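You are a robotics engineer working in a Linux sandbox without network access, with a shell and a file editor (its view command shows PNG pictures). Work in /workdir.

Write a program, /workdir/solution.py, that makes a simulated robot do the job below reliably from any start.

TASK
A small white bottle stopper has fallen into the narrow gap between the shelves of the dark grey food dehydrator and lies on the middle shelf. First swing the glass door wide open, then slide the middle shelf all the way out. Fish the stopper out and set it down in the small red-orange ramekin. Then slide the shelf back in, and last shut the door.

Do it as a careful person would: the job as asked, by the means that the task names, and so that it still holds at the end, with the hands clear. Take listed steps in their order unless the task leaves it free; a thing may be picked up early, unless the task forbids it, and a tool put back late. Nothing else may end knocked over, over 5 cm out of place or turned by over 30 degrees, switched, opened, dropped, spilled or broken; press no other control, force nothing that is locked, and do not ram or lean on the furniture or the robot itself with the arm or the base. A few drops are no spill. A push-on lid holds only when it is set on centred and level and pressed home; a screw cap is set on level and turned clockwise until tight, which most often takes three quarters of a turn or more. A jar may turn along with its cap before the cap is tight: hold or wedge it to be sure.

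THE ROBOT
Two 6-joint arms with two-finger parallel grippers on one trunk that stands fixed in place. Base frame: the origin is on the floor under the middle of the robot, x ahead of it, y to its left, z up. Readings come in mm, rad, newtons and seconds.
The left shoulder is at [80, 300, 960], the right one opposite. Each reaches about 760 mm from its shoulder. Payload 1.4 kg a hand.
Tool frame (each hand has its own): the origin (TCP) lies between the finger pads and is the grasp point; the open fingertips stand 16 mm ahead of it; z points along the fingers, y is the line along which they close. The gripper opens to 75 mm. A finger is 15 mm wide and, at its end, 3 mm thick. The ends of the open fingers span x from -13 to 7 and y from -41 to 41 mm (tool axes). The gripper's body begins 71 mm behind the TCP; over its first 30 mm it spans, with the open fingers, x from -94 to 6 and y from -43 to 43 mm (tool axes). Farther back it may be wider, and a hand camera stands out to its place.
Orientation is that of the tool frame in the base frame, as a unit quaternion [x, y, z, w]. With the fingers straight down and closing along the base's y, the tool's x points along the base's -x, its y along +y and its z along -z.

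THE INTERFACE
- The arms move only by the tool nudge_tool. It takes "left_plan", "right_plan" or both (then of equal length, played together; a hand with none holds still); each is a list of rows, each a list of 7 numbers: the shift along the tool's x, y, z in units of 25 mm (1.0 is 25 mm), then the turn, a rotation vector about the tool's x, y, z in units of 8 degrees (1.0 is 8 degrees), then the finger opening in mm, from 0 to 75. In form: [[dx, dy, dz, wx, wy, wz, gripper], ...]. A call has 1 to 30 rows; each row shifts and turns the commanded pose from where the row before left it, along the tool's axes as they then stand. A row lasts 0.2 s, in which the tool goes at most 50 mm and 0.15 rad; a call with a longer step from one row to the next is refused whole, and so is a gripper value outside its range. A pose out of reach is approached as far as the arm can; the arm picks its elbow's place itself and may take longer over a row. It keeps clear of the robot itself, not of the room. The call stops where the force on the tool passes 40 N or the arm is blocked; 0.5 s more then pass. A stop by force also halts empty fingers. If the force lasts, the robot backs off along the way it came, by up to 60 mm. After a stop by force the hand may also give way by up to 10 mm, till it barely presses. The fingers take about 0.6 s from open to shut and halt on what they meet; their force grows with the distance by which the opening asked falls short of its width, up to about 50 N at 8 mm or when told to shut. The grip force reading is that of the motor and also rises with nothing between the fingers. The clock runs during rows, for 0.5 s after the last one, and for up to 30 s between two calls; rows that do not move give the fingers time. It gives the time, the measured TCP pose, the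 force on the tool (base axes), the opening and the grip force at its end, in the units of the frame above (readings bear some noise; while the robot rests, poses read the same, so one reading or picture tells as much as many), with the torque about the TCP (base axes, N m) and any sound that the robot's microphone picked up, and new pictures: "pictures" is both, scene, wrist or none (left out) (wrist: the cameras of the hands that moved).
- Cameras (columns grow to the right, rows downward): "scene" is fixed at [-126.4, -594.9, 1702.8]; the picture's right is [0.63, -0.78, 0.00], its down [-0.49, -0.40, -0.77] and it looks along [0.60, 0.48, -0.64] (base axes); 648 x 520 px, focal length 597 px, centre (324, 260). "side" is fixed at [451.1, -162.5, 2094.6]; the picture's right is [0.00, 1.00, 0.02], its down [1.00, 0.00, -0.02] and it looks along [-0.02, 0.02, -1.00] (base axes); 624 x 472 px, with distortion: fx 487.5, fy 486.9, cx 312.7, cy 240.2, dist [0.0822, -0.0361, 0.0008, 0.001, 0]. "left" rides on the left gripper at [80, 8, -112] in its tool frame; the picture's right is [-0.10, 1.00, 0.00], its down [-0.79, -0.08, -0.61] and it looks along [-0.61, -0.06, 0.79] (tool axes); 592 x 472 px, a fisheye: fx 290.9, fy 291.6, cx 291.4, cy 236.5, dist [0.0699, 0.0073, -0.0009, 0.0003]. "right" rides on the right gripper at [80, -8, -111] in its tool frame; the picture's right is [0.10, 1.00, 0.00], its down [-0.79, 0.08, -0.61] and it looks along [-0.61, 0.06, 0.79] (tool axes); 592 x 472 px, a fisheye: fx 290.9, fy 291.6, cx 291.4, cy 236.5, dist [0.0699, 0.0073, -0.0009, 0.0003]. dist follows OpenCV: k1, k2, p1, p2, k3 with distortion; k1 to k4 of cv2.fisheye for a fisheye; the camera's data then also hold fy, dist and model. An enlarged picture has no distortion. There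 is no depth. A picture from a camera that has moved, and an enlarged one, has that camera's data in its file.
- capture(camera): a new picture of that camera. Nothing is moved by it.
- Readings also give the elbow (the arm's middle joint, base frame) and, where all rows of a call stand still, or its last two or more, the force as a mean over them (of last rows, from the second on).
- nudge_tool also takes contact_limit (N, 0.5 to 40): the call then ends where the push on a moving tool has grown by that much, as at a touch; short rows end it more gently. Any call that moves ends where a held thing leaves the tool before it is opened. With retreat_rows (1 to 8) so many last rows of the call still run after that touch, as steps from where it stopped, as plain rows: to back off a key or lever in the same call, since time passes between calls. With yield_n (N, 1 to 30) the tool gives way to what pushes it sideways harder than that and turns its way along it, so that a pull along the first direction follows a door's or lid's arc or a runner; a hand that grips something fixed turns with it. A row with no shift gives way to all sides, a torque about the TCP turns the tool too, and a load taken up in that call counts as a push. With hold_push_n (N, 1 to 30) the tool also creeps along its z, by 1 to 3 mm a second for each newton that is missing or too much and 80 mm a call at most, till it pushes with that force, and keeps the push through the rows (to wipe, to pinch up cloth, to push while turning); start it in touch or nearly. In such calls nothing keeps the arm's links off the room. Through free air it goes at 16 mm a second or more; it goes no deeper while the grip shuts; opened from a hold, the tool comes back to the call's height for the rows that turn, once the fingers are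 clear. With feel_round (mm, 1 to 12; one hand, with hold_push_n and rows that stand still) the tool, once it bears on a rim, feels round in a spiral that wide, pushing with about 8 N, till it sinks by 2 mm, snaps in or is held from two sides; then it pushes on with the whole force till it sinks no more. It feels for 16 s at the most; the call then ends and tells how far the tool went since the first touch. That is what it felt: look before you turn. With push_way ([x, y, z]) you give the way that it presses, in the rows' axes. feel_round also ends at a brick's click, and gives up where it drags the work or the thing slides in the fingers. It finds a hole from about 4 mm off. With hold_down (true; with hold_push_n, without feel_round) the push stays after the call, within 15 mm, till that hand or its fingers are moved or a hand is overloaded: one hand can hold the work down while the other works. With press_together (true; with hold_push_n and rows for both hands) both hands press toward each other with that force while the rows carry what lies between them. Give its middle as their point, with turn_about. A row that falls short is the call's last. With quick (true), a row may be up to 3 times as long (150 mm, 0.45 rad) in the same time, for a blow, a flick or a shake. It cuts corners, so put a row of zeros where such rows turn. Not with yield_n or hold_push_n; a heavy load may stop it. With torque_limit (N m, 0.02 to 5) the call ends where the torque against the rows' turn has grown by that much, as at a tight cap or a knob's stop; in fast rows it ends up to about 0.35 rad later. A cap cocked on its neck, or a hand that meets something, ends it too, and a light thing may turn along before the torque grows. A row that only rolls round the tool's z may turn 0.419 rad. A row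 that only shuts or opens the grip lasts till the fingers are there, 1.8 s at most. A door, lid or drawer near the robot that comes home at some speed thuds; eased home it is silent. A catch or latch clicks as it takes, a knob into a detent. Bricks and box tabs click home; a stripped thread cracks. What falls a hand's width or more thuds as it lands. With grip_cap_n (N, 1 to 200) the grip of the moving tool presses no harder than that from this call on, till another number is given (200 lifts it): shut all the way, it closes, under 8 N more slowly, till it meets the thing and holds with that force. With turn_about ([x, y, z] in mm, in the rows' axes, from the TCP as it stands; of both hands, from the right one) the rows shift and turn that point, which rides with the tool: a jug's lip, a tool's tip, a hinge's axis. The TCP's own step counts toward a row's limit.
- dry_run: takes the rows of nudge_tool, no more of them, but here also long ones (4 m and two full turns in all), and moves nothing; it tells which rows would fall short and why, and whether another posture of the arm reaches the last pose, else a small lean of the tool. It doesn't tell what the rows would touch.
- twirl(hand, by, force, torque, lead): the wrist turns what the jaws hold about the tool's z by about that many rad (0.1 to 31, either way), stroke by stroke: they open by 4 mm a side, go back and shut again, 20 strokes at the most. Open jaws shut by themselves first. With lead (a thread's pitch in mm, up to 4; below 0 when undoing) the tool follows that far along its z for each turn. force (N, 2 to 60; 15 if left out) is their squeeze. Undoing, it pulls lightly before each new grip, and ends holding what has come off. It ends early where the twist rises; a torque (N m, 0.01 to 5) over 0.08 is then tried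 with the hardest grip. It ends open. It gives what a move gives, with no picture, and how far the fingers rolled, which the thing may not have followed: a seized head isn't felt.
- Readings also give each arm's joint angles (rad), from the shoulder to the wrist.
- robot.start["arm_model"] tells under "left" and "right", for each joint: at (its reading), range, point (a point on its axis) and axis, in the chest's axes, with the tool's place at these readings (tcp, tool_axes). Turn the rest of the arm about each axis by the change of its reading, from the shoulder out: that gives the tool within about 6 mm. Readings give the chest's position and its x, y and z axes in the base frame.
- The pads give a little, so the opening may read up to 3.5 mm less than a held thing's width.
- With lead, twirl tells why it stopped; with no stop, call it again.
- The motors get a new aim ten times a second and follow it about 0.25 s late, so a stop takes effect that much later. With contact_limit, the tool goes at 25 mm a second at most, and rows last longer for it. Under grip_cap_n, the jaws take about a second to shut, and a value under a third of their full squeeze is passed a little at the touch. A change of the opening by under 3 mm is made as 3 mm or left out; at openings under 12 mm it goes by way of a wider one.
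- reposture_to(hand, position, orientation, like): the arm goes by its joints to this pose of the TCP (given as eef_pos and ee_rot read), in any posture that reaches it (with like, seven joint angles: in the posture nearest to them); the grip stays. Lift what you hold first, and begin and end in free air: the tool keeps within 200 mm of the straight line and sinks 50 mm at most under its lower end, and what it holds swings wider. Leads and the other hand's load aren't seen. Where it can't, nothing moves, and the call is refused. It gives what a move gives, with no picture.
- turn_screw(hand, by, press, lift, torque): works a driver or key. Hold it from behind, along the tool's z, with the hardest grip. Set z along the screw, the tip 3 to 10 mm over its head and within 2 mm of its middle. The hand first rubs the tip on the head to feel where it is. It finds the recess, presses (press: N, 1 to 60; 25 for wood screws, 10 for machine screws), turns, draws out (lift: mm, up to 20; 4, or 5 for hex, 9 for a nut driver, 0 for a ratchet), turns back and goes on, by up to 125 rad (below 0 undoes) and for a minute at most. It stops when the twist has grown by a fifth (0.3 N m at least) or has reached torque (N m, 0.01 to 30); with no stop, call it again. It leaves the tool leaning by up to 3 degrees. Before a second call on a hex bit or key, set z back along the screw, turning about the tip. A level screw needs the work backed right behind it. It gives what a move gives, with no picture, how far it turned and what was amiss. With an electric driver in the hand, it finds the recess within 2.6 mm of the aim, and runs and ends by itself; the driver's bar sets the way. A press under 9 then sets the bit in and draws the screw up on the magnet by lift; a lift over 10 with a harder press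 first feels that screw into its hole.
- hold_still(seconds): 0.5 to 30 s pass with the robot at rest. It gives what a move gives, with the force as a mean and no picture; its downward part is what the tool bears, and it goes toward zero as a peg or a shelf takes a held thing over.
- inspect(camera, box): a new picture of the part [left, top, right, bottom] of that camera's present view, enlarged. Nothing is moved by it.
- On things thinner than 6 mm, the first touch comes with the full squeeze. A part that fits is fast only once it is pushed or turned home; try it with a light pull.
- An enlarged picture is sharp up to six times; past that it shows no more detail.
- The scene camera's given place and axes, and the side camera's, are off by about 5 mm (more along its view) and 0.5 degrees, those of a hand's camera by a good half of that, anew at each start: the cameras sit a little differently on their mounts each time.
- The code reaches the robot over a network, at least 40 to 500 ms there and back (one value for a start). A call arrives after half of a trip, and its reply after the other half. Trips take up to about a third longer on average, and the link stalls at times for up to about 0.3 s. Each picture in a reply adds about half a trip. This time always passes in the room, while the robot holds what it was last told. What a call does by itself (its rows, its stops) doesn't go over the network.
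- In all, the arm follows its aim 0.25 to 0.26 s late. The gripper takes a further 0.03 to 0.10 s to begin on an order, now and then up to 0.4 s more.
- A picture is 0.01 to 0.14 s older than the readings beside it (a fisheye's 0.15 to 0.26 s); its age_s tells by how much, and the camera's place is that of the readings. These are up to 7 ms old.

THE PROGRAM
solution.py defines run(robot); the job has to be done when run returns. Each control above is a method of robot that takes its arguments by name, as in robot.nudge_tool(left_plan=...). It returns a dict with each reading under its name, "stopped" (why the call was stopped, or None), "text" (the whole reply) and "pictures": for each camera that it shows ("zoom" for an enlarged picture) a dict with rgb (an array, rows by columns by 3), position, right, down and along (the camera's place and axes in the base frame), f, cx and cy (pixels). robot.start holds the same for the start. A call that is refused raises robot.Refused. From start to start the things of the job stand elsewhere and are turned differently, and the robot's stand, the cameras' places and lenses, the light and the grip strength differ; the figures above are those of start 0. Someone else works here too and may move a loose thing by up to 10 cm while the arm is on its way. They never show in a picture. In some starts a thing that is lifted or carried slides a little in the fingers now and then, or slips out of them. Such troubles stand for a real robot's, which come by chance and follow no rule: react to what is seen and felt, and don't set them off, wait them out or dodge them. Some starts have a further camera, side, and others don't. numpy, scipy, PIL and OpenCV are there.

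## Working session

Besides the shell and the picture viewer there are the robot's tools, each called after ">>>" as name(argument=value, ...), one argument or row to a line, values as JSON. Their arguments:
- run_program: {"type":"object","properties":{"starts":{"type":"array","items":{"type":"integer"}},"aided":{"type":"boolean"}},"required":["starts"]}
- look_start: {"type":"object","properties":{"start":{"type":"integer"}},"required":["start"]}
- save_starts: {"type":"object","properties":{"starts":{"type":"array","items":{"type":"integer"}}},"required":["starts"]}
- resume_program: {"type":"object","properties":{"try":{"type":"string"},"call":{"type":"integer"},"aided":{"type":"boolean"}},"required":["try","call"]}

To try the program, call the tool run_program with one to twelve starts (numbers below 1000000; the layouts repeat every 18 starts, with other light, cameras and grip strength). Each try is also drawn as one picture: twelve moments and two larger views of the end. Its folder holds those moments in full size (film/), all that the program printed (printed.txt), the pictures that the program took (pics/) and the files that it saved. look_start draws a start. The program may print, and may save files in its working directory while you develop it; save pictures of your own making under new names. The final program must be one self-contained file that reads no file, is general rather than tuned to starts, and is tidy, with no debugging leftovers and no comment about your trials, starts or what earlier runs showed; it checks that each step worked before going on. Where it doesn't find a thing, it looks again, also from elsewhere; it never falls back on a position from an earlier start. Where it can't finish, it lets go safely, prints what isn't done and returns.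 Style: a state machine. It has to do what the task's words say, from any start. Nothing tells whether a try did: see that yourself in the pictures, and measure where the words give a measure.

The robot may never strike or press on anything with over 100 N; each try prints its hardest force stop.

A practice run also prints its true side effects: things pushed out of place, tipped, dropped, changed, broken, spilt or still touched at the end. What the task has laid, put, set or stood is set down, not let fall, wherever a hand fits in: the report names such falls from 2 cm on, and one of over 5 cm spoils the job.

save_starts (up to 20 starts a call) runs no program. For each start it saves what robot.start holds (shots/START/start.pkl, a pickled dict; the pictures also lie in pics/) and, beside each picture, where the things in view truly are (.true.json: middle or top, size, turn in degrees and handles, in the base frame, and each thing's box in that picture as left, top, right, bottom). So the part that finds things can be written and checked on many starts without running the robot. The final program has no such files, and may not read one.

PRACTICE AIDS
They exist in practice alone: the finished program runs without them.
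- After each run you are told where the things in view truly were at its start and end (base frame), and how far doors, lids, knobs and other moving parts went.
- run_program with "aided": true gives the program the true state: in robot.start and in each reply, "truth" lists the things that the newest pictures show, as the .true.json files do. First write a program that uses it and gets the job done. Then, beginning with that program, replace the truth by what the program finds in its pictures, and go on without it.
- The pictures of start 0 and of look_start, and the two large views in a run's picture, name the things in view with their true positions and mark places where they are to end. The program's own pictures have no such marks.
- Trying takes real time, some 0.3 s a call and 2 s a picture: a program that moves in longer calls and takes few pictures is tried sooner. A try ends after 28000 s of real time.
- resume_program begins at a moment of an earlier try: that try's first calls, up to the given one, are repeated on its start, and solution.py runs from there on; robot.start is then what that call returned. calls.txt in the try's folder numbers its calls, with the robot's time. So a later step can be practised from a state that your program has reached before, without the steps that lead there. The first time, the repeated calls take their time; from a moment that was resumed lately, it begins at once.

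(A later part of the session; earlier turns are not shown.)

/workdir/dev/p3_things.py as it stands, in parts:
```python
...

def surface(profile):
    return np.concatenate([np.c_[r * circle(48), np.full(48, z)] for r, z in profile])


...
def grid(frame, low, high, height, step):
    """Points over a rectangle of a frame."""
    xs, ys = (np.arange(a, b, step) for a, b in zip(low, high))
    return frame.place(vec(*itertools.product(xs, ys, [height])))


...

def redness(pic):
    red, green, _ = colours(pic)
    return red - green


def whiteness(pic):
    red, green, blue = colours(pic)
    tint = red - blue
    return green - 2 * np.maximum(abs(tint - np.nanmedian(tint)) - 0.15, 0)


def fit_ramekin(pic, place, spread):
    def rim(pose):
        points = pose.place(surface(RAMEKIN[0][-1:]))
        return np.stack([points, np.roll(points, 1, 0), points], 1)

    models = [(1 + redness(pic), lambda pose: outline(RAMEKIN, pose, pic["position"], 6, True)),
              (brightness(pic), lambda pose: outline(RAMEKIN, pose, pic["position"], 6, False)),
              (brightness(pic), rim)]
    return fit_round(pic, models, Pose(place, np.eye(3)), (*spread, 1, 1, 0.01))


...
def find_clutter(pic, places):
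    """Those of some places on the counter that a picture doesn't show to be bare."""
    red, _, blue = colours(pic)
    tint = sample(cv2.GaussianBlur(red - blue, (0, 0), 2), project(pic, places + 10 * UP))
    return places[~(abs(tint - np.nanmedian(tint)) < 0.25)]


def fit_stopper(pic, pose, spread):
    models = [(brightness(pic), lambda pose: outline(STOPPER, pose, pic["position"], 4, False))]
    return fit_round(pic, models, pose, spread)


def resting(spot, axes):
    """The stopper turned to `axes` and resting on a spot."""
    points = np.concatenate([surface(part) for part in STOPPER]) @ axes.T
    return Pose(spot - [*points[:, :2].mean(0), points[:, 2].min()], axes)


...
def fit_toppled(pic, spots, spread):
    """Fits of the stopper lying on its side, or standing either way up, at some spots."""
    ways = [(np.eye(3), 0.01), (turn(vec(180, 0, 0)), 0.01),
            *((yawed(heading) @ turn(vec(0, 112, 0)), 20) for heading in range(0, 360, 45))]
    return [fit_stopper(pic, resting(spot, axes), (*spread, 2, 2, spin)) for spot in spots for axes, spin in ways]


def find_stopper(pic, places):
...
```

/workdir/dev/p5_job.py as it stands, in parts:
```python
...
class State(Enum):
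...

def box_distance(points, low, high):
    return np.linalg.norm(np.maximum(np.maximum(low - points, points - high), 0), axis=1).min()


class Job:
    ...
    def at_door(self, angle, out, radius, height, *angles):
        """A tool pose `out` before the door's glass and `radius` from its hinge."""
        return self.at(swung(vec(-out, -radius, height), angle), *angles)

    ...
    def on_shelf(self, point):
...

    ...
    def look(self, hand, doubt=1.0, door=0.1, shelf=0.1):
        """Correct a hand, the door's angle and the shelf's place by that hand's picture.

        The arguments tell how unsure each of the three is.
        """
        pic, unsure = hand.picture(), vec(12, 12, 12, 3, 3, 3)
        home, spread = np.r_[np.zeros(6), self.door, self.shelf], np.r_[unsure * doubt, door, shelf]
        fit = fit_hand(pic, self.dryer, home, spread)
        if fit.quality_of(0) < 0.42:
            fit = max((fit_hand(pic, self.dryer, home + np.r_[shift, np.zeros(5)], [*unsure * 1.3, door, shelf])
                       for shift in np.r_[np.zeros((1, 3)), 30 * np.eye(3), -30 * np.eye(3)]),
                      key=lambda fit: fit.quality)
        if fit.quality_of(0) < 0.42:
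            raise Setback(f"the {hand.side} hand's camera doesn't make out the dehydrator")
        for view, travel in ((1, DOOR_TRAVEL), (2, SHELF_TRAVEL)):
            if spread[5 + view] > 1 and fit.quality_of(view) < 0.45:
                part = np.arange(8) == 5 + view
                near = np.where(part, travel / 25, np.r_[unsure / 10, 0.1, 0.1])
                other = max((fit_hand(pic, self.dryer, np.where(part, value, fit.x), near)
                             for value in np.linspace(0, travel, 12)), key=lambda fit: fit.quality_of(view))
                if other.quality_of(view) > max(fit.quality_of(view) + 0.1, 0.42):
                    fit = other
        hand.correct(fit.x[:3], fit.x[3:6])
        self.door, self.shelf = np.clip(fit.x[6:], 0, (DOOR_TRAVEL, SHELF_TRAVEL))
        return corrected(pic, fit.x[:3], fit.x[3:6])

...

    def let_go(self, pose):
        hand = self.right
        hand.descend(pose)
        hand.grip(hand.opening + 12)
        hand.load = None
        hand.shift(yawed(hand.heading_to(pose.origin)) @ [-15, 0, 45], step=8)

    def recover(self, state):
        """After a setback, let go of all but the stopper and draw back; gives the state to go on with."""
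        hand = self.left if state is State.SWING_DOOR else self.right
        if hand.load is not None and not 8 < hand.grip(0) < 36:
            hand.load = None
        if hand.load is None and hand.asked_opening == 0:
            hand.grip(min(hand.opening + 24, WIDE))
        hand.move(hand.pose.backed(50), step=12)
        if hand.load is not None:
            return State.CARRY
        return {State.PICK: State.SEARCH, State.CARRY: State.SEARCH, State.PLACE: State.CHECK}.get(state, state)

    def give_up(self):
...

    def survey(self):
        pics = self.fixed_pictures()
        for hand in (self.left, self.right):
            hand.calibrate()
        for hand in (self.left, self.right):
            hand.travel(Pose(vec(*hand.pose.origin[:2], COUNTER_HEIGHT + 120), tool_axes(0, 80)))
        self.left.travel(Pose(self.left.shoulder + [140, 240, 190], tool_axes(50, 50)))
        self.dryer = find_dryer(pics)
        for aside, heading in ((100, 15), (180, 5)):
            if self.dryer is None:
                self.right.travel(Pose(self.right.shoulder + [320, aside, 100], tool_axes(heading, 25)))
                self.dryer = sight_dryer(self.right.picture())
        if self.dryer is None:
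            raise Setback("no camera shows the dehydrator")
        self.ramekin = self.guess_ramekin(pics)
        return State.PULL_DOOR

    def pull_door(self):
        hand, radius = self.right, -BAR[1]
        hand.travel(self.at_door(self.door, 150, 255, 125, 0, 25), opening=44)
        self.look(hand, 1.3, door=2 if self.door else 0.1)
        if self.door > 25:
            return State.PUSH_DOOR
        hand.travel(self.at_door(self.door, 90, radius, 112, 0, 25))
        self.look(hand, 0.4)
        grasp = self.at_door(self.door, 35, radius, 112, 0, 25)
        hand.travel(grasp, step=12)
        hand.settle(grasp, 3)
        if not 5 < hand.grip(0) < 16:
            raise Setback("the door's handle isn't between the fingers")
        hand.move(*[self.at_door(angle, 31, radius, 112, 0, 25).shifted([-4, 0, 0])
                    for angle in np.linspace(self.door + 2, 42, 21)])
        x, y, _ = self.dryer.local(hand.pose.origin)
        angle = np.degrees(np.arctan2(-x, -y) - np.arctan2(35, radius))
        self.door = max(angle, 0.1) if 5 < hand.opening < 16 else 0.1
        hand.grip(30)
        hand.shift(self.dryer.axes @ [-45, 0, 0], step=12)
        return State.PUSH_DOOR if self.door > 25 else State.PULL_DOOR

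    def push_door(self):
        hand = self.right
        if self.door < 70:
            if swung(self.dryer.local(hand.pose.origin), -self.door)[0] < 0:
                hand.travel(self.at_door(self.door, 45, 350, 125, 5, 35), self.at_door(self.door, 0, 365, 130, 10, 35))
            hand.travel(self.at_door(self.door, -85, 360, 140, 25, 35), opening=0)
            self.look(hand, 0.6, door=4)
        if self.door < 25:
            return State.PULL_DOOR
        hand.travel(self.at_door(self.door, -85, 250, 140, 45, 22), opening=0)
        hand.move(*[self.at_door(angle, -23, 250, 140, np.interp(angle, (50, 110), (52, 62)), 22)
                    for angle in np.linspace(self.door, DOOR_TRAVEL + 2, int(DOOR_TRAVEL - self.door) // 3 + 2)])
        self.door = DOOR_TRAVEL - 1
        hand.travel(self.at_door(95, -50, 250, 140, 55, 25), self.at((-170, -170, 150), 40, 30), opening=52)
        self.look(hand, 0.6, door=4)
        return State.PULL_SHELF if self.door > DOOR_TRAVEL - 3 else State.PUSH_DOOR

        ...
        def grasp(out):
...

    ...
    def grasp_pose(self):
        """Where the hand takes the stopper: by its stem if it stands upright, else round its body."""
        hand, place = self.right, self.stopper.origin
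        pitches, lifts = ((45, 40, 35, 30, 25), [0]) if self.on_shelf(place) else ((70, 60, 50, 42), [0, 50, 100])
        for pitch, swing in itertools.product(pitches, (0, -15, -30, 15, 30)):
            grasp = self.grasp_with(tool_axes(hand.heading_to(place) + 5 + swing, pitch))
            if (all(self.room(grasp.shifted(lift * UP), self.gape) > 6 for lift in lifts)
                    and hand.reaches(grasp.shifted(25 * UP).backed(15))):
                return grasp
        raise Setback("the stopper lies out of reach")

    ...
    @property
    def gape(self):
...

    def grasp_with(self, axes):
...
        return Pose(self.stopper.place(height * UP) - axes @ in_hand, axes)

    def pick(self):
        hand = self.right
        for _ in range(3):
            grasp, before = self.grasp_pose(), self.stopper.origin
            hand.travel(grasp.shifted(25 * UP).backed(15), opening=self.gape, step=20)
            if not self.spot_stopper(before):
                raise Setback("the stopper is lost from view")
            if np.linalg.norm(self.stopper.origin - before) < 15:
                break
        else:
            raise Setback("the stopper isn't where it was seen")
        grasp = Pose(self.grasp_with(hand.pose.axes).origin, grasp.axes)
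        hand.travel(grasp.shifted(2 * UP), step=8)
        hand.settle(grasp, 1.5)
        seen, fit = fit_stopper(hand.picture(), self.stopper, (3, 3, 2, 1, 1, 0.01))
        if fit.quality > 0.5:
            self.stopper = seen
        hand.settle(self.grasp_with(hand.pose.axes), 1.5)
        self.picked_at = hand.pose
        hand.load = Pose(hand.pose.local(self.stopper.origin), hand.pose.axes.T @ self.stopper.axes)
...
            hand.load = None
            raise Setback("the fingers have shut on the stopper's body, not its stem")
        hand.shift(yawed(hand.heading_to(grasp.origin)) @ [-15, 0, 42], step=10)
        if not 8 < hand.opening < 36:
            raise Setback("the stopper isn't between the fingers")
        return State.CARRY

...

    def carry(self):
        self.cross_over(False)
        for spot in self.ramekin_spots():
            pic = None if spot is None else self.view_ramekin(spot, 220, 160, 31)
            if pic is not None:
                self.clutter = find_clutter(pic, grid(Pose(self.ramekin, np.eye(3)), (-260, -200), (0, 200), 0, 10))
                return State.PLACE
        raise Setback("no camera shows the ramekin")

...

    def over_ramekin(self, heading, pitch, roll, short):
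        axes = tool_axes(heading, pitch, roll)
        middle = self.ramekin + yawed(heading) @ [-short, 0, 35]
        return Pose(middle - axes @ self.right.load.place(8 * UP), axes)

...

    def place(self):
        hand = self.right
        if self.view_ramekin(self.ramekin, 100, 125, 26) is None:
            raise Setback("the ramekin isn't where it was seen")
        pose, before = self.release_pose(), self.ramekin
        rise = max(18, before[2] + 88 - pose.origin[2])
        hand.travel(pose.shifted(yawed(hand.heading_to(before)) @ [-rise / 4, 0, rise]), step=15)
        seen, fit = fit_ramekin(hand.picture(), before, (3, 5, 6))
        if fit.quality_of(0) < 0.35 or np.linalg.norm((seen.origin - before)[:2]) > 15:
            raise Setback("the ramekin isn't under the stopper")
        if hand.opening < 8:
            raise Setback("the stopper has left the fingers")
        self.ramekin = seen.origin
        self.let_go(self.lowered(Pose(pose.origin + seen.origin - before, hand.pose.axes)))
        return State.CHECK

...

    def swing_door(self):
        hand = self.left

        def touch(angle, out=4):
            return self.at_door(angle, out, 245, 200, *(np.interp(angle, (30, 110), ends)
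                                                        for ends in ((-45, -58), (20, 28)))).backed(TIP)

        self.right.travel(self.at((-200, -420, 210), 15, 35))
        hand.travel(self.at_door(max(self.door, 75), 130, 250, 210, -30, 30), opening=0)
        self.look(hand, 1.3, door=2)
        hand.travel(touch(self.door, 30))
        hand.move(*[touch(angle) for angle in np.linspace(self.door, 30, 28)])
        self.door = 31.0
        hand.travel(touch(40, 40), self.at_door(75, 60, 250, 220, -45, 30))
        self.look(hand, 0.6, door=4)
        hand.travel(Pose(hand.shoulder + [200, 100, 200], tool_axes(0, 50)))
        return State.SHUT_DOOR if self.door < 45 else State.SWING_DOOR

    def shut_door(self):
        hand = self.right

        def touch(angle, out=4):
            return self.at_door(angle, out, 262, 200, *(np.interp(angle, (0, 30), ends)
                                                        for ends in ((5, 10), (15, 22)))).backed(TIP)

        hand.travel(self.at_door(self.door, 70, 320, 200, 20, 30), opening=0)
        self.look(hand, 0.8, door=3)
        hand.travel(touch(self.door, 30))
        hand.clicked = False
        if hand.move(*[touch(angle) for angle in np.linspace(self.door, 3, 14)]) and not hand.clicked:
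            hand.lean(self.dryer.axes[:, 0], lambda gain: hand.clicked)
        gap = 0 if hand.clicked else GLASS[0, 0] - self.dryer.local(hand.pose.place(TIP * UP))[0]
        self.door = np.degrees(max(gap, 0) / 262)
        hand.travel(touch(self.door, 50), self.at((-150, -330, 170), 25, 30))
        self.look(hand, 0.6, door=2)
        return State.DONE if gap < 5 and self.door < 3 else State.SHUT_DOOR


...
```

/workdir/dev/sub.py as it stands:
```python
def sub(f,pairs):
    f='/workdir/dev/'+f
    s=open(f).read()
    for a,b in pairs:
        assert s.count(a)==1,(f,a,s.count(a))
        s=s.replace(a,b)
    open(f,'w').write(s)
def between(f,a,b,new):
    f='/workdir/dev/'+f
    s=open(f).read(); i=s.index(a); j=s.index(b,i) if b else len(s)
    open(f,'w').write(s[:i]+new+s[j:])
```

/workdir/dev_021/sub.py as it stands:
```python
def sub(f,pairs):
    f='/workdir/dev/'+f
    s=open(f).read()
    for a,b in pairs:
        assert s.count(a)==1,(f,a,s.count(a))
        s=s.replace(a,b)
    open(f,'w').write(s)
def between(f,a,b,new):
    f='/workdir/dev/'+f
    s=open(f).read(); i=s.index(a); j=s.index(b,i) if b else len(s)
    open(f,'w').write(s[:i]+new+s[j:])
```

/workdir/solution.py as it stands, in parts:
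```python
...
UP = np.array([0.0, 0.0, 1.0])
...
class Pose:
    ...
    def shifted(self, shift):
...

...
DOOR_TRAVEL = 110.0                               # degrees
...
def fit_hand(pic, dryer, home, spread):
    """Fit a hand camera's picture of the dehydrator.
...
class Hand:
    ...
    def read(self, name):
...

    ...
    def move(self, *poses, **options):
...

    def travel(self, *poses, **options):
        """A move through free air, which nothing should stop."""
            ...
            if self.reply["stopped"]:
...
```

```bash
cd /workdir; cat > /tmp/e.py <<'E'
exec(open('/workdir/dev/sub.py').read())
sub('p3_things.py',[('''    return [fit_stopper(pic, resting(spot, axes), (*spread, 2, 2, spin)) for spot in spots for axes, spin in ways]
''','''    return [fit_stopper(pic, resting(spot, axes), (*spread, 2, 2, spin))
            for spot in spots for axes, spin in ways]
'''),
('def fit_ramekin(pic, place, spread):\n','def fit_ramekin(pic, place, spread):\n    """Fit the ramekin\'s red outline, its outline in brightness and its rim."""\n'),
('def redness(pic):\n','def redness(pic):\n    """How much more red than green each pixel is."""\n'),
('def whiteness(pic):\n','def whiteness(pic):\n    """How bright each pixel is, less its colour."""\n'),
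('def surface(profile):\n','def surface(profile):\n    """Points on the skin of a round part."""\n')])
sub('p5_job.py',[('''            fit = max((fit_hand(pic, self.dryer, home + np.r_[shift, np.zeros(5)], [*unsure * 1.3, door, shelf])
                       for shift in np.r_[np.zeros((1, 3)), 30 * np.eye(3), -30 * np.eye(3)]),
                      key=lambda fit: fit.quality)
''','''            shifts = np.r_[np.zeros((1, 8)), 30 * np.eye(3, 8), -30 * np.eye(3, 8)]
            fit = max((fit_hand(pic, self.dryer, home + shift, [*unsure * 1.3, door, shelf])
                       for shift in shifts), key=lambda fit: fit.quality)
'''),
('''        return {State.PICK: State.SEARCH, State.CARRY: State.SEARCH, State.PLACE: State.CHECK}.get(state, state)
''','''        if state in (State.PICK, State.CARRY):
            return State.SEARCH
        return State.CHECK if state is State.PLACE else state
'''),
('''                hand.travel(self.at_door(self.door, 45, 350, 125, 5, 35), self.at_door(self.door, 0, 365, 130, 10, 35))
''','''                hand.travel(self.at_door(self.door, 45, 350, 125, 5, 35),
                            self.at_door(self.door, 0, 365, 130, 10, 35))
'''),
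('''        hand.move(*[self.at_door(angle, -23, 250, 140, np.interp(angle, (50, 110), (52, 62)), 22)
                    for angle in np.linspace(self.door, DOOR_TRAVEL + 2, int(DOOR_TRAVEL - self.door) // 3 + 2)])
''','''        angles = np.linspace(self.door, DOOR_TRAVEL + 2, int(DOOR_TRAVEL - self.door) // 3 + 2)
        hand.move(*[self.at_door(angle, -23, 250, 140, np.interp(angle, (50, 110), (52, 62)), 22)
                    for angle in angles])
'''),
('''        pitches, lifts = ((45, 40, 35, 30, 25), [0]) if self.on_shelf(place) else ((70, 60, 50, 42), [0, 50, 100])
''','''        if self.on_shelf(place):
            pitches, lifts = (45, 40, 35, 30, 25), (0,)
        else:
            pitches, lifts = (70, 60, 50, 42), (0, 50, 100)
'''),
('''                self.clutter = find_clutter(pic, grid(Pose(self.ramekin, np.eye(3)), (-260, -200), (0, 200), 0, 10))
''','''                approach = grid(Pose(self.ramekin, np.eye(3)), (-260, -200), (0, 200), 0, 10)
                self.clutter = find_clutter(pic, approach)
'''),
('''    def let_go(self, pose):
''','''    def let_go(self, pose):
        """Lower the stopper to a pose of the hand, open the fingers and lift them off."""
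'''),
('''    def survey(self):
''','''    def survey(self):
        """Raise the hands and find the dehydrator by the fixed cameras, or else by the right hand's."""
'''),
('''    def pull_door(self):
''','''    def pull_door(self):
        """Take the handle with the right hand and draw the door part of the way open."""
'''),
('''    def push_door(self):
''','''    def push_door(self):
        """Reach round the door's edge and push it from inside up to its stop."""
'''),
('''    def gape(self):
''','''    def gape(self):
        """How far the fingers open for the stopper."""
'''),
('''    def grasp_with(self, axes):
''','''    def grasp_with(self, axes):
        """The pose in which a hand turned to `axes` has the stopper between its fingertips."""
'''),
('''    def pick(self):
''','''    def pick(self):
        """Look at the stopper from close by and again between the fingers, then grip and lift it."""
'''),
('''    def carry(self):
''','''    def carry(self):
        """Bring the stopper beside the cabinet, and find the ramekin and what lies before it."""
'''),
('''    def over_ramekin(self, heading, pitch, roll, short):
''','''    def over_ramekin(self, heading, pitch, roll, short):
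        """A pose that holds the stopper in the ramekin's mouth, `short` of its middle."""
'''),
('''    def place(self):
        hand = self.right
''','''    def place(self):
        """Look at the ramekin from close by and again from over its rim, then lower the stopper into it."""
        hand = self.right
'''),
('''    def swing_door(self):
''','''    def swing_door(self):
        """Push the door from outside with the left hand until the right one can take over."""
'''),
('''    def shut_door(self):
''','''    def shut_door(self):
        """Push the door on with the right hand and press it home until its catch takes."""
'''),
('''def box_distance(points, low, high):
''','''def box_distance(points, low, high):
    """How far the nearest of some points is from a box."""
''')])
E
python3 /tmp/e.py
cat > dev/final.py <<'E'
import glob,re
parts=[open(f).read().strip('\n') for f in sorted(glob.glob('/workdir/dev/p[1-5]_*.py'))]
open('/workdir/solution.py','w').write('\n\n\n'.join(parts)+'\n')
E
python3 dev/final.py; python3 -m py_compile solution.py; python3 dev/lint.py solution.py; grep -n "open(\|pickle\|_log\|truth\|start \|trial\|TODO\|print(" solution.py; sed -n '/    # the states/,$p' solution.py
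```

```text
undefined set()
unused {'swing_door', 'pull_shelf', '__init__', 'shut_door', '__matmul__', 'push_shelf', 'pick', 'push_door', 'check', 'survey', 'carry', 'pull_door', '_'}
attrs never read set()
shut_door unused locals {'gain'}
long lines [] lines 1267
765:        start = self.reading.origin
768:            astray = before - start - (before - start) @ way * way
1258:            print(f"Setback in trying to {state.value}: {setback}")
1262:        print("The job is done.")
1267:    print("Not done: " + "; ".join(step.value for step in states[states.index(state):-1]) + ".")
    # the states

    def survey(self):
        """Raise the hands and find the dehydrator by the fixed cameras, or else by the right hand's."""
        pics = self.fixed_pictures()
        for hand in (self.left, self.right):
            hand.calibrate()
        for hand in (self.left, self.right):
            hand.travel(Pose(vec(*hand.pose.origin[:2], COUNTER_HEIGHT + 120), tool_axes(0, 80)))
        self.left.travel(Pose(self.left.shoulder + [140, 240, 190], tool_axes(50, 50)))
        self.dryer = find_dryer(pics)
        for aside, heading in ((100, 15), (180, 5)):
            if self.dryer is None:
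                self.right.travel(Pose(self.right.shoulder + [320, aside, 100], tool_axes(heading, 25)))
                self.dryer = sight_dryer(self.right.picture())
        if self.dryer is None:
            raise Setback("no camera shows the dehydrator")
        self.ramekin = self.guess_ramekin(pics)
        return State.PULL_DOOR

    def pull_door(self):
        """Take the handle with the right hand and draw the door part of the way open."""
        hand, radius = self.right, -BAR[1]
        hand.travel(self.at_door(self.door, 150, 255, 125, 0, 25), opening=44)
        self.look(hand, 1.3, door=2 if self.door else 0.1)
        if self.door > 25:
            return State.PUSH_DOOR
        hand.travel(self.at_door(self.door, 90, radius, 112, 0, 25))
        self.look(hand, 0.4)
        grasp = self.at_door(self.door, 35, radius, 112, 0, 25)
        hand.travel(grasp, step=12)
        hand.settle(grasp, 3)
        if not 5 < hand.grip(0) < 16:
            raise Setback("the door's handle isn't between the fingers")
        hand.move(*[self.at_door(angle, 31, radius, 112, 0, 25).shifted([-4, 0, 0])
                    for angle in np.linspace(self.door + 2, 42, 21)])
        x, y, _ = self.dryer.local(hand.pose.origin)
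        angle = np.degrees(np.arctan2(-x, -y) - np.arctan2(35, radius))
        self.door = max(angle, 0.1) if 5 < hand.opening < 16 else 0.1
        hand.grip(30)
        hand.shift(self.dryer.axes @ [-45, 0, 0], step=12)
        return State.PUSH_DOOR if self.door > 25 else State.PULL_DOOR

    def push_door(self):
        """Reach round the door's edge and push it from inside up to its stop."""
        hand = self.right
        if self.door < 70:
            if swung(self.dryer.local(hand.pose.origin), -self.door)[0] < 0:
                hand.travel(self.at_door(self.door, 45, 350, 125, 5, 35),
                            self.at_door(self.door, 0, 365, 130, 10, 35))
            hand.travel(self.at_door(self.door, -85, 360, 140, 25, 35), opening=0)
            self.look(hand, 0.6, door=4)
        if self.door < 25:
            return State.PULL_DOOR
        hand.travel(self.at_door(self.door, -85, 250, 140, 45, 22), opening=0)
        angles = np.linspace(self.door, DOOR_TRAVEL + 2, int(DOOR_TRAVEL - self.door) // 3 + 2)
        hand.move(*[self.at_door(angle, -23, 250, 140, np.interp(angle, (50, 110), (52, 62)), 22)
                    for angle in angles])
        self.door = DOOR_TRAVEL - 1
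        hand.travel(self.at_door(95, -50, 250, 140, 55, 25), self.at((-170, -170, 150), 40, 30), opening=52)
        self.look(hand, 0.6, door=4)
        return State.PULL_SHELF if self.door > DOOR_TRAVEL - 3 else State.PUSH_DOOR

    def slide_shelf(self, goal):
        """Take the middle shelf by its tab and slide it against a stop; True if it is seen there."""
        hand, way = self.right, self.dryer.axes[:, 0] * (1 if goal == 0 else -1)

        def grasp(out):
            return self.at(TAB.mean(0) - [out, 0, 0], 20, 0, 90)

        def clear_of_tab():
            out = self.shelf / SHELF_TRAVEL
            return grasp(self.shelf).backed(130 - 80 * out).shifted((15 + 70 * out) * UP)

        def to_go():
            return (grasp(goal).origin - hand.pose.origin) @ way

        hand.travel(clear_of_tab(), opening=52, grip_cap_n=200)
        self.look(hand)
        hand.travel(grasp(self.shelf).backed(45))
        self.look(hand, 0.3)
        hand.travel(grasp(self.shelf), step=10)
        hand.settle(grasp(self.shelf), 3)
        if not 14 < hand.grip(0) < 26:
            raise Setback("the shelf's tab isn't between the fingers")
        if hand.shift(max(abs(goal - self.shelf) - 6, 1) * way, step=10):
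            hand.lean(way, lambda gain: gain < 1.5 and to_go() < 5)
        self.shelf = abs(goal - np.clip(to_go(), 0, SHELF_TRAVEL))
        hand.move(hand.pose.shifted(4 * way), step=8)
        hand.grip(52)
        hand.travel(grasp(self.shelf).backed(45), step=12)
        hand.travel(clear_of_tab(), self.at((-170, -185, 200), 35, 35), opening=40)
        self.look(hand, door=3, shelf=3)
        return abs(self.shelf - goal) < 5

    def pull_shelf(self):
        return State.SEARCH if self.slide_shelf(SHELF_TRAVEL) else State.PULL_SHELF

    def search(self):
        """Look on the shelf and, once the stopper has been moved, on the counter, nearest place first."""
        hand, shelf = self.right, self.dryer.place(vec(-100, -150, SHELF_TOP))
        views = [(shelf, self.at((-170, -185, 200), 35, 35)), (shelf, self.at((-200, -240, 215), 25, 45))]
        if self.picked_at is not None:
            views += [(spot, self.facing(spot, 100, 155, 55)) for spot in self.dryer.place(COUNTER_SPOTS)]
            views.sort(key=lambda view: np.linalg.norm((view[0] - hand.pose.origin)[:2]))
        for spot, pose in views:
            self.cross_over(self.on_shelf(spot))
            hand.travel(pose, opening=40)
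            if self.spot_stopper(spot):
                return State.PICK
        raise Setback("the stopper isn't to be seen")

    def grasp_pose(self):
        """Where the hand takes the stopper: by its stem if it stands upright, else round its body."""
        hand, place = self.right, self.stopper.origin
        if self.on_shelf(place):
            pitches, lifts = (45, 40, 35, 30, 25), (0,)
        else:
            pitches, lifts = (70, 60, 50, 42), (0, 50, 100)
        for pitch, swing in itertools.product(pitches, (0, -15, -30, 15, 30)):
            grasp = self.grasp_with(tool_axes(hand.heading_to(place) + 5 + swing, pitch))
            if (all(self.room(grasp.shifted(lift * UP), self.gape) > 6 for lift in lifts)
                    and hand.reaches(grasp.shifted(25 * UP).backed(15))):
                return grasp
        raise Setback("the stopper lies out of reach")

    @property
    def upright(self):
        return self.stopper.axes[2, 2] > 0.8

    @property
    def gape(self):
        """How far the fingers open for the stopper."""
        return 40 if self.upright else 56

    def grasp_with(self, axes):
        """The pose in which a hand turned to `axes` has the stopper between its fingertips."""
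        height, in_hand = (24, vec(-1.5, 0, 9)) if self.upright else (6, vec(0, 0, 8))
        return Pose(self.stopper.place(height * UP) - axes @ in_hand, axes)

    def pick(self):
        """Look at the stopper from close by and again between the fingers, then grip and lift it."""
        hand = self.right
        for _ in range(3):
            grasp, before = self.grasp_pose(), self.stopper.origin
            hand.travel(grasp.shifted(25 * UP).backed(15), opening=self.gape, step=20)
            if not self.spot_stopper(before):
                raise Setback("the stopper is lost from view")
            if np.linalg.norm(self.stopper.origin - before) < 15:
                break
        else:
            raise Setback("the stopper isn't where it was seen")
        grasp = Pose(self.grasp_with(hand.pose.axes).origin, grasp.axes)
        hand.travel(grasp.shifted(2 * UP), step=8)
        hand.settle(grasp, 1.5)
        seen, fit = fit_stopper(hand.picture(), self.stopper, (3, 3, 2, 1, 1, 0.01))
        if fit.quality > 0.5:
            self.stopper = seen
        hand.settle(self.grasp_with(hand.pose.axes), 1.5)
        self.picked_at = hand.pose
        hand.load = Pose(hand.pose.local(self.stopper.origin), hand.pose.axes.T @ self.stopper.axes)
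        if hand.grip(0, grip_cap_n=20) > 19 and self.upright:
            hand.load = None
            raise Setback("the fingers have shut on the stopper's body, not its stem")
        hand.shift(yawed(hand.heading_to(grasp.origin)) @ [-15, 0, 42], step=10)
        if not 8 < hand.opening < 36:
            raise Setback("the stopper isn't between the fingers")
        return State.CARRY

    def ramekin_spots(self):
        """Places to look for the ramekin: where it was last seen, where it seems to be, and all along."""
        yield self.ramekin
        yield self.guess_ramekin(self.fixed_pictures())
        yield from self.dryer.place(COUNTER_SPOTS[1:] + [80, 0, 0])

    def carry(self):
        """Bring the stopper beside the cabinet, and find the ramekin and what lies before it."""
        self.cross_over(False)
        for spot in self.ramekin_spots():
            pic = None if spot is None else self.view_ramekin(spot, 220, 160, 31)
            if pic is not None:
                approach = grid(Pose(self.ramekin, np.eye(3)), (-260, -200), (0, 200), 0, 10)
                self.clutter = find_clutter(pic, approach)
                return State.PLACE
        raise Setback("no camera shows the ramekin")

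    def lowered(self, pose):
        """The pose moved up or down to where the stopper touches the ramekin or the hand nearly does."""
        fingers, rest = hand_points("right", self.right.opening + 10)
        stopper = self.right.load.place(np.concatenate([surface(part) for part in STOPPER]))
        lifts = []
        for points, margin in ((fingers, 3.5), (rest, 5), (stopper, -1)):
            points = pose.place(points)
            radius = np.linalg.norm((points - self.ramekin)[:, :2], axis=1)
            ground = np.interp(radius, (20, 30, 37, 40, 49, 50), (10, 14, 24, 43, 43, 0))
            near = np.linalg.norm((points[:, None] - self.clutter)[..., :2], axis=2) < 15
            ground = np.where(near.any(1) & (radius > 90), 19, ground)
            lifts.append((self.ramekin[2] + ground + margin - points[:, 2]).max())
        return pose.shifted(max(lifts) * UP)

    def over_ramekin(self, heading, pitch, roll, short):
        """A pose that holds the stopper in the ramekin's mouth, `short` of its middle."""
        axes = tool_axes(heading, pitch, roll)
        middle = self.ramekin + yawed(heading) @ [-short, 0, 35]
        return Pose(middle - axes @ self.right.load.place(8 * UP), axes)

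    def release_pose(self):
        """The steepest pose in reach that holds the stopper as low in the ramekin as can be."""
        hand = self.right
        heading = next((heading for heading in hand.heading_to(self.ramekin) + np.arange(0, 30, 6)
                        if self.room(self.over_ramekin(heading, 25, 0, 0).shifted(40 * UP), 30) > 12), None)
        ladder = ((40, 0), (35, 0), (31, 0), (28, 2), (26, 5), (24, 7), (22, 9), (20, 11), (18, 13),
                  (15, 14), (12, 15), (8, 17), (4, 20))
        for pitch, short in ladder if heading is not None else ():
            pose = min((self.lowered(self.over_ramekin(heading, pitch, roll, short))
                        for roll in (0, -10, 10, -20, 20, -30, 30, -40, 40)),
                       key=lambda pose: round(pose.origin[2] / 2))
            if hand.reaches(pose):
                return pose
        raise Setback("the ramekin stands out of reach")

    def place(self):
        """Look at the ramekin from close by and again from over its rim, then lower the stopper into it."""
        hand = self.right
        if self.view_ramekin(self.ramekin, 100, 125, 26) is None:
            raise Setback("the ramekin isn't where it was seen")
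        pose, before = self.release_pose(), self.ramekin
        rise = max(18, before[2] + 88 - pose.origin[2])
        hand.travel(pose.shifted(yawed(hand.heading_to(before)) @ [-rise / 4, 0, rise]), step=15)
        seen, fit = fit_ramekin(hand.picture(), before, (3, 5, 6))
        if fit.quality_of(0) < 0.35 or np.linalg.norm((seen.origin - before)[:2]) > 15:
            raise Setback("the ramekin isn't under the stopper")
        if hand.opening < 8:
            raise Setback("the stopper has left the fingers")
        self.ramekin = seen.origin
        self.let_go(self.lowered(Pose(pose.origin + seen.origin - before, hand.pose.axes)))
        return State.CHECK

    def check(self):
        """Look down into the ramekin with the hand rolled on its side, if need be from a second place."""
        for height, aside in ((185, 45), (150, 85)):
            pic = self.view_ramekin(self.ramekin, 70, height, 22, aside, -90)
            if pic is not None and holds_stopper(pic, self.ramekin):
                return State.PUSH_SHELF
        return State.SEARCH

    def push_shelf(self):
        self.cross_over(True)
        self.right.travel(self.at((-170, -185, 200), 35, 35))
        self.look(self.right, shelf=3)
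        return State.SWING_DOOR if self.slide_shelf(0.0) else State.PUSH_SHELF

    def swing_door(self):
        """Push the door from outside with the left hand until the right one can take over."""
        hand = self.left

        def touch(angle, out=4):
            return self.at_door(angle, out, 245, 200, *(np.interp(angle, (30, 110), ends)
                                                        for ends in ((-45, -58), (20, 28)))).backed(TIP)

        self.right.travel(self.at((-200, -420, 210), 15, 35))
        hand.travel(self.at_door(max(self.door, 75), 130, 250, 210, -30, 30), opening=0)
        self.look(hand, 1.3, door=2)
        hand.travel(touch(self.door, 30))
        hand.move(*[touch(angle) for angle in np.linspace(self.door, 30, 28)])
        self.door = 31.0
        hand.travel(touch(40, 40), self.at_door(75, 60, 250, 220, -45, 30))
        self.look(hand, 0.6, door=4)
        hand.travel(Pose(hand.shoulder + [200, 100, 200], tool_axes(0, 50)))
        return State.SHUT_DOOR if self.door < 45 else State.SWING_DOOR

    def shut_door(self):
        """Push the door on with the right hand and press it home until its catch takes."""
        hand = self.right

        def touch(angle, out=4):
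            return self.at_door(angle, out, 262, 200, *(np.interp(angle, (0, 30), ends)
                                                        for ends in ((5, 10), (15, 22)))).backed(TIP)

        hand.travel(self.at_door(self.door, 70, 320, 200, 20, 30), opening=0)
        self.look(hand, 0.8, door=3)
        hand.travel(touch(self.door, 30))
        hand.clicked = False
        if hand.move(*[touch(angle) for angle in np.linspace(self.door, 3, 14)]) and not hand.clicked:
            hand.lean(self.dryer.axes[:, 0], lambda gain: hand.clicked)
        gap = 0 if hand.clicked else GLASS[0, 0] - self.dryer.local(hand.pose.place(TIP * UP))[0]
        self.door = np.degrees(max(gap, 0) / 262)
        hand.travel(touch(self.door, 50), self.at((-150, -330, 170), 25, 30))
        self.look(hand, 0.6, door=2)
        return State.DONE if gap < 5 and self.door < 3 else State.SHUT_DOOR


def run(robot):
    job, state, visits = Job(robot), State.SURVEY, Counter()
    while state is not State.DONE and visits[state] < MOST_VISITS:
        visits[state] += 1
        try:
            state = getattr(job, state.name.lower())()
        except (Setback, robot.Refused) as setback:
            print(f"Setback in trying to {state.value}: {setback}")
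            with suppress(robot.Refused):
                state = job.recover(state)
    if state is State.DONE:
        print("The job is done.")
        return
    with suppress(Setback, robot.Refused):
        job.give_up()
    states = list(State)
    print("Not done: " + "; ".join(step.value for step in states[states.index(state):-1]) + ".")
```

```bash
cd /workdir; cat > /tmp/e.py <<'E'
exec(open('/workdir/dev/sub.py').read())
sub('p5_job.py',[('hand.travel(grasp.shifted(2 * UP), step=8)','hand.travel(grasp.shifted(2 * UP), opening=self.gape, step=8)'),
('lambda gain: hand.clicked','lambda _: hand.clicked')])
E
python3 /tmp/e.py; python3 dev/final.py; python3 -m py_compile solution.py; python3 dev/lint.py solution.py; md5sum solution.py; cp solution.py dev/final_025.py; python3 -c "print([s%18 for s in (410400,520004,630003,740005,850006,960007,70016,180017,290014,31018,5012,977)])"
```

```text
undefined set()
unused {'pick', 'check', 'shut_door', '__init__', '__matmul__', 'pull_shelf', 'pull_door', 'swing_door', 'push_shelf', 'push_door', 'carry', '_', 'survey'}
attrs never read set()
long lines [] lines 1267
0779155257cd04e7e592c8811b15ff9a  solution.py
[0, 2, 3, 7, 10, 13, 14, 17, 16, 4, 8, 5]
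```

>>> run_program(
  starts=[410400,520004,630003,740005,850006,960007,70016,180017,290014,31018,5012,977],
)

```text
start 410400: the program ran to its end; ended at 187 s after 127 calls; force stops 0; side effects: none; picture: runs/025_start410400/film.png
truly, at the start (base frame, mm): dehydrator door middle [586.0, -24.0, 1034.0], turned to 0.0 degrees (shut 0.0, open 110.0); middle drying tray middle [711.0, -20.0, 1024.0], slid to 0.0 (shut 0.0, open 180.0); bottle stopper middle [647.0, -20.0, 1038.0], turned 90.0 degrees; ramekin middle [761.0, -391.0, 935.0], turned 144.0 degrees; apple ring middle [506.0, -326.0, 928.0], turned -90.0 degrees; apple ring middle [506.0, -254.0, 928.0], turned -90.0 degrees; blue fruit board middle [542.0, -290.0, 919.0], turned -90.0 degrees; apple ring middle [578.0, -326.0, 928.0], turned -90.0 degrees; apple ring middle [578.0, -254.0, 928.0], turned -90.0 degrees; linen chest top drawer middle [607.0, 296.0, 768.0], slid to 0.0 (shut 0.0, open 400.0); bowl cabinet drawer middle [608.0, -221.0, 769.0], slid to 0.0 (shut 0.0, open 400.0); popcorn bowl middle [642.0, 310.0, 960.0], turned -90.0 degrees; smoothie glass middle [480.0, 630.0, 979.0], turned 90.0 degrees; linen chest second drawer middle [607.0, 296.0, 603.0], slid to -0.0 (shut 0.0, open 400.0); strawberry middle [-19.0, -594.0, 934.0], turned 46.0 degrees
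truly, at the end (base frame, mm): dehydrator door middle [586.0, -24.0, 1034.0], turned to -0.0 degrees (shut 0.0, open 110.0); middle drying tray middle [711.0, -20.0, 1024.0], slid to 0.0 (shut 0.0, open 180.0); bottle stopper middle [760.0, -388.0, 933.0], turned -36.0 degrees; ramekin middle [761.0, -391.0, 935.0], turned 144.0 degrees; apple ring middle [506.0, -254.0, 928.0], turned -90.0 degrees; apple ring middle [506.0, -326.0, 928.0], turned -90.0 degrees; blue fruit board middle [542.0, -290.0, 919.0], turned -90.0 degrees; apple ring middle [578.0, -254.0, 928.0], turned -90.0 degrees; apple ring middle [578.0, -326.0, 928.0], turned -90.0 degrees; dehydrator power key middle [589.0, 30.0, 1171.0], slid to -0.0 (shut 0.0, open 3.0); top drying tray middle [711.0, -20.0, 1084.0], slid to 0.0 (shut 0.0, open 180.0); bottom drying tray middle [711.0, -20.0, 964.0], slid to 0.0 (shut 0.0, open 180.0); smoothie glass middle [480.0, 630.0, 979.0], turned 90.0 degrees; bowl cabinet drawer middle [608.0, -221.0, 769.0], slid to 0.0 (shut 0.0, open 400.0); food dehydrator middle [742.0, -20.0, 1056.0], turned -90.0 degrees; popcorn bowl middle [642.0, 310.0, 960.0], turned -90.0 degrees
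truly, parts that move: dehydrator door turns from 0 (shut) to 110 (open) degrees: 0 at the start, 0 to 110 on the way, -0 at the end; middle drying tray slides from 0 (shut) to 180 (open) mm: 0 at the start, 0 to 180 on the way, 0 at the end; linen chest top drawer slides from 0 (shut) to 400 (open) mm: 0 at the start, 0 to 0 on the way, 0 at the end; bowl cabinet drawer slides from 0 (shut) to 400 (open) mm: 0 at the start, 0 to 0 on the way, 0 at the end; linen chest second drawer slides from 0 (shut) to 400 (open) mm: -0 at the start, -0 to -0 on the way, -0 at the end; dehydrator power key slides from 0 (shut) to 3 (open) mm: -0 at the start, -0 to -0 on the way, -0 at the end; stand mixer beater turns from 0 (shut) to 180 (open) degrees: 0 at the start, 0 to 0 on the way, 0 at the end; top drying tray slides from 0 (shut) to 180 (open) mm: 0 at the start, 0 to 0 on the way, 0 at the end
The job is done.

start 520004: the program ran to its end; ended at 215 s after 135 calls; force stops 0; side effects: none; picture: runs/025_start520004/film.png
truly, at the start (base frame, mm): dehydrator door middle [586.0, -24.0, 1034.0], turned to 0.0 degrees (shut 0.0, open 110.0); middle drying tray middle [711.0, -20.0, 1024.0], slid to 0.0 (shut 0.0, open 180.0); bottle stopper middle [647.0, -20.0, 1038.0], turned 90.0 degrees; ramekin middle [796.0, -313.0, 935.0], turned -113.0 degrees; apple ring middle [506.0, -326.0, 928.0], turned -90.0 degrees; apple ring middle [506.0, -254.0, 928.0], turned -90.0 degrees; blue fruit board middle [542.0, -290.0, 919.0], turned -90.0 degrees; apple ring middle [578.0, -326.0, 928.0], turned -90.0 degrees; apple ring middle [578.0, -254.0, 928.0], turned -90.0 degrees; linen chest top drawer middle [607.0, 296.0, 768.0], slid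 to 0.0 (shut 0.0, open 400.0); bowl cabinet drawer middle [608.0, -221.0, 769.0], slid to 0.0 (shut 0.0, open 400.0); popcorn bowl middle [642.0, 310.0, 960.0], turned -90.0 degrees; smoothie glass middle [480.0, 630.0, 979.0], turned 90.0 degrees; linen chest second drawer middle [607.0, 296.0, 603.0], slid to -0.0 (shut 0.0, open 400.0); strawberry middle [-19.0, -594.0, 934.0], turned 46.0 degrees
truly, at the end (base frame, mm): dehydrator door middle [586.0, -24.0, 1034.0], turned to -0.0 degrees (shut 0.0, open 110.0); middle drying tray middle [711.0, -20.0, 1024.0], slid to 0.0 (shut 0.0, open 180.0); bottle stopper middle [804.0, -318.0, 933.0], turned 75.0 degrees; ramekin middle [796.0, -313.0, 935.0], turned -113.0 degrees; apple ring middle [506.0, -254.0, 928.0], turned -90.0 degrees; apple ring middle [506.0, -326.0, 928.0], turned -90.0 degrees; blue fruit board middle [542.0, -290.0, 919.0], turned -90.0 degrees; apple ring middle [578.0, -254.0, 928.0], turned -90.0 degrees; apple ring middle [578.0, -326.0, 928.0], turned -90.0 degrees; dehydrator power key middle [589.0, 30.0, 1171.0], slid to -0.0 (shut 0.0, open 3.0); top drying tray middle [711.0, -20.0, 1084.0], slid to 0.0 (shut 0.0, open 180.0); bottom drying tray middle [711.0, -20.0, 964.0], slid to 0.0 (shut 0.0, open 180.0); smoothie glass middle [480.0, 630.0, 979.0], turned 90.0 degrees; bowl cabinet drawer middle [608.0, -221.0, 769.0], slid to 0.0 (shut 0.0, open 400.0); food dehydrator middle [742.0, -20.0, 1056.0], turned -90.0 degrees; popcorn bowl middle [642.0, 310.0, 960.0], turned -90.0 degrees
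truly, parts that move: dehydrator door turns from 0 (shut) to 110 (open) degrees: 0 at the start, 0 to 110 on the way, -0 at the end; middle drying tray slides from 0 (shut) to 180 (open) mm: 0 at the start, 0 to 180 on the way, 0 at the end; linen chest top drawer slides from 0 (shut) to 400 (open) mm: 0 at the start, 0 to 0 on the way, 0 at the end; bowl cabinet drawer slides from 0 (shut) to 400 (open) mm: 0 at the start, 0 to 0 on the way, 0 at the end; linen chest second drawer slides from 0 (shut) to 400 (open) mm: -0 at the start, -0 to -0 on the way, -0 at the end; dehydrator power key slides from 0 (shut) to 3 (open) mm: -0 at the start, -0 to -0 on the way, -0 at the end; top drying tray slides from 0 (shut) to 180 (open) mm: 0 at the start, 0 to 0 on the way, 0 at the end; bottom drying tray slides from 0 (shut) to 180 (open) mm: 0 at the start, 0 to 0 on the way, 0 at the end
The job is done.

start 630003: the program ran to its end; ended at 180 s after 124 calls; force stops 0; side effects: none; picture: runs/025_start630003/film.png
truly, at the start (base frame, mm): dehydrator door middle [636.0, -74.0, 1034.0], turned to 0.0 degrees (shut 0.0, open 110.0); middle drying tray middle [761.0, -70.0, 1024.0], slid to 0.0 (shut 0.0, open 180.0); bottle stopper middle [697.0, -70.0, 1038.0], turned 90.0 degrees; ramekin middle [767.0, -318.0, 935.0], turned 177.0 degrees; apple ring middle [556.0, -304.0, 928.0], turned -90.0 degrees; apple ring middle [556.0, -376.0, 928.0], turned -90.0 degrees; blue fruit board middle [592.0, -340.0, 919.0], turned -90.0 degrees; apple ring middle [628.0, -304.0, 928.0], turned -90.0 degrees; apple ring middle [628.0, -376.0, 928.0], turned -90.0 degrees; bowl cabinet drawer middle [658.0, -271.0, 769.0], slid to 0.0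 (shut 0.0, open 400.0); linen chest top drawer middle [657.0, 246.0, 768.0], slid to 0.0 (shut 0.0, open 400.0); popcorn bowl middle [692.0, 260.0, 960.0], turned -90.0 degrees; smoothie glass middle [530.0, 580.0, 979.0], turned 90.0 degrees; linen chest second drawer middle [657.0, 246.0, 603.0], slid to -0.0 (shut 0.0, open 400.0); frother start key middle [730.0, 540.0, 938.0], slid to -0.0 (shut 0.0, open 3.0); popper power key middle [816.0, 260.0, 974.0], slid to -0.0 (shut 0.0, open 3.0)
truly, at the end (base frame, mm): dehydrator door middle [636.0, -74.0, 1034.0], turned to -0.0 degrees (shut 0.0, open 110.0); middle drying tray middle [760.0, -70.0, 1024.0], slid to 0.6 (shut 0.0, open 180.0); bottle stopper middle [771.0, -317.0, 933.0], turned 73.0 degrees; ramekin middle [766.0, -318.0, 935.0], turned 175.0 degrees; apple ring middle [556.0, -304.0, 928.0], turned -90.0 degrees; apple ring middle [556.0, -376.0, 928.0], turned -90.0 degrees; blue fruit board middle [592.0, -340.0, 919.0], turned -90.0 degrees; apple ring middle [628.0, -304.0, 928.0], turned -90.0 degrees; apple ring middle [628.0, -376.0, 928.0], turned -90.0 degrees; dehydrator power key middle [639.0, -20.0, 1171.0], slid to -0.0 (shut 0.0, open 3.0); top drying tray middle [761.0, -70.0, 1084.0], slid to 0.0 (shut 0.0, open 180.0); bottom drying tray middle [761.0, -70.0, 964.0], slid to 0.0 (shut 0.0, open 180.0); bowl cabinet drawer middle [658.0, -271.0, 769.0], slid to 0.0 (shut 0.0, open 400.0); smoothie glass middle [530.0, 580.0, 979.0], turned 90.0 degrees; food dehydrator middle [792.0, -70.0, 1056.0], turned -90.0 degrees
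truly, parts that move: dehydrator door turns from 0 (shut) to 110 (open) degrees: 0 at the start, 0 to 110 on the way, -0 at the end; middle drying tray slides from 0 (shut) to 180 (open) mm: 0 at the start, 0 to 180 on the way, 0.6 at the end; bowl cabinet drawer slides from 0 (shut) to 400 (open) mm: 0 at the start, 0 to 0 on the way, 0 at the end; linen chest top drawer slides from 0 (shut) to 400 (open) mm: 0 at the start, 0 to 0 on the way, 0 at the end; linen chest second drawer slides from 0 (shut) to 400 (open) mm: -0 at the start, -0 to -0 on the way, -0 at the end; frother start key slides from 0 (shut) to 3 (open) mm: -0 at the start, -0 to -0 on the way, -0 at the end; popper power key slides from 0 (shut) to 3 (open) mm: -0 at the start, -0 to -0 on the way, -0 at the end; dehydrator power key slides from 0 (shut) to 3 (open) mm: -0 at the start, -0 to -0 on the way, -0 at the end
The job is done.

start 740005: the program ran to its end; ended at 244 s after 128 calls; force stops 0; side effects: none; picture: runs/025_start740005/film.png
truly, at the start (base frame, mm): dehydrator door middle [586.0, -24.0, 1034.0], turned to 0.0 degrees (shut 0.0, open 110.0); middle drying tray middle [711.0, -20.0, 1024.0], slid to 0.0 (shut 0.0, open 180.0); bottle stopper middle [647.0, -20.0, 1038.0], turned 90.0 degrees; ramekin middle [718.0, -327.0, 935.0], turned -136.0 degrees; apple ring middle [506.0, -326.0, 928.0], turned -90.0 degrees; apple ring middle [506.0, -254.0, 928.0], turned -90.0 degrees; blue fruit board middle [542.0, -290.0, 919.0], turned -90.0 degrees; apple ring middle [578.0, -326.0, 928.0], turned -90.0 degrees; apple ring middle [578.0, -254.0, 928.0], turned -90.0 degrees; linen chest top drawer middle [607.0, 296.0, 768.0], slid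 to 0.0 (shut 0.0, open 400.0); bowl cabinet drawer middle [608.0, -221.0, 769.0], slid to 0.0 (shut 0.0, open 400.0); popcorn bowl middle [642.0, 310.0, 960.0], turned -90.0 degrees; smoothie glass middle [480.0, 630.0, 979.0], turned 90.0 degrees; linen chest second drawer middle [607.0, 296.0, 603.0], slid to -0.0 (shut 0.0, open 400.0)
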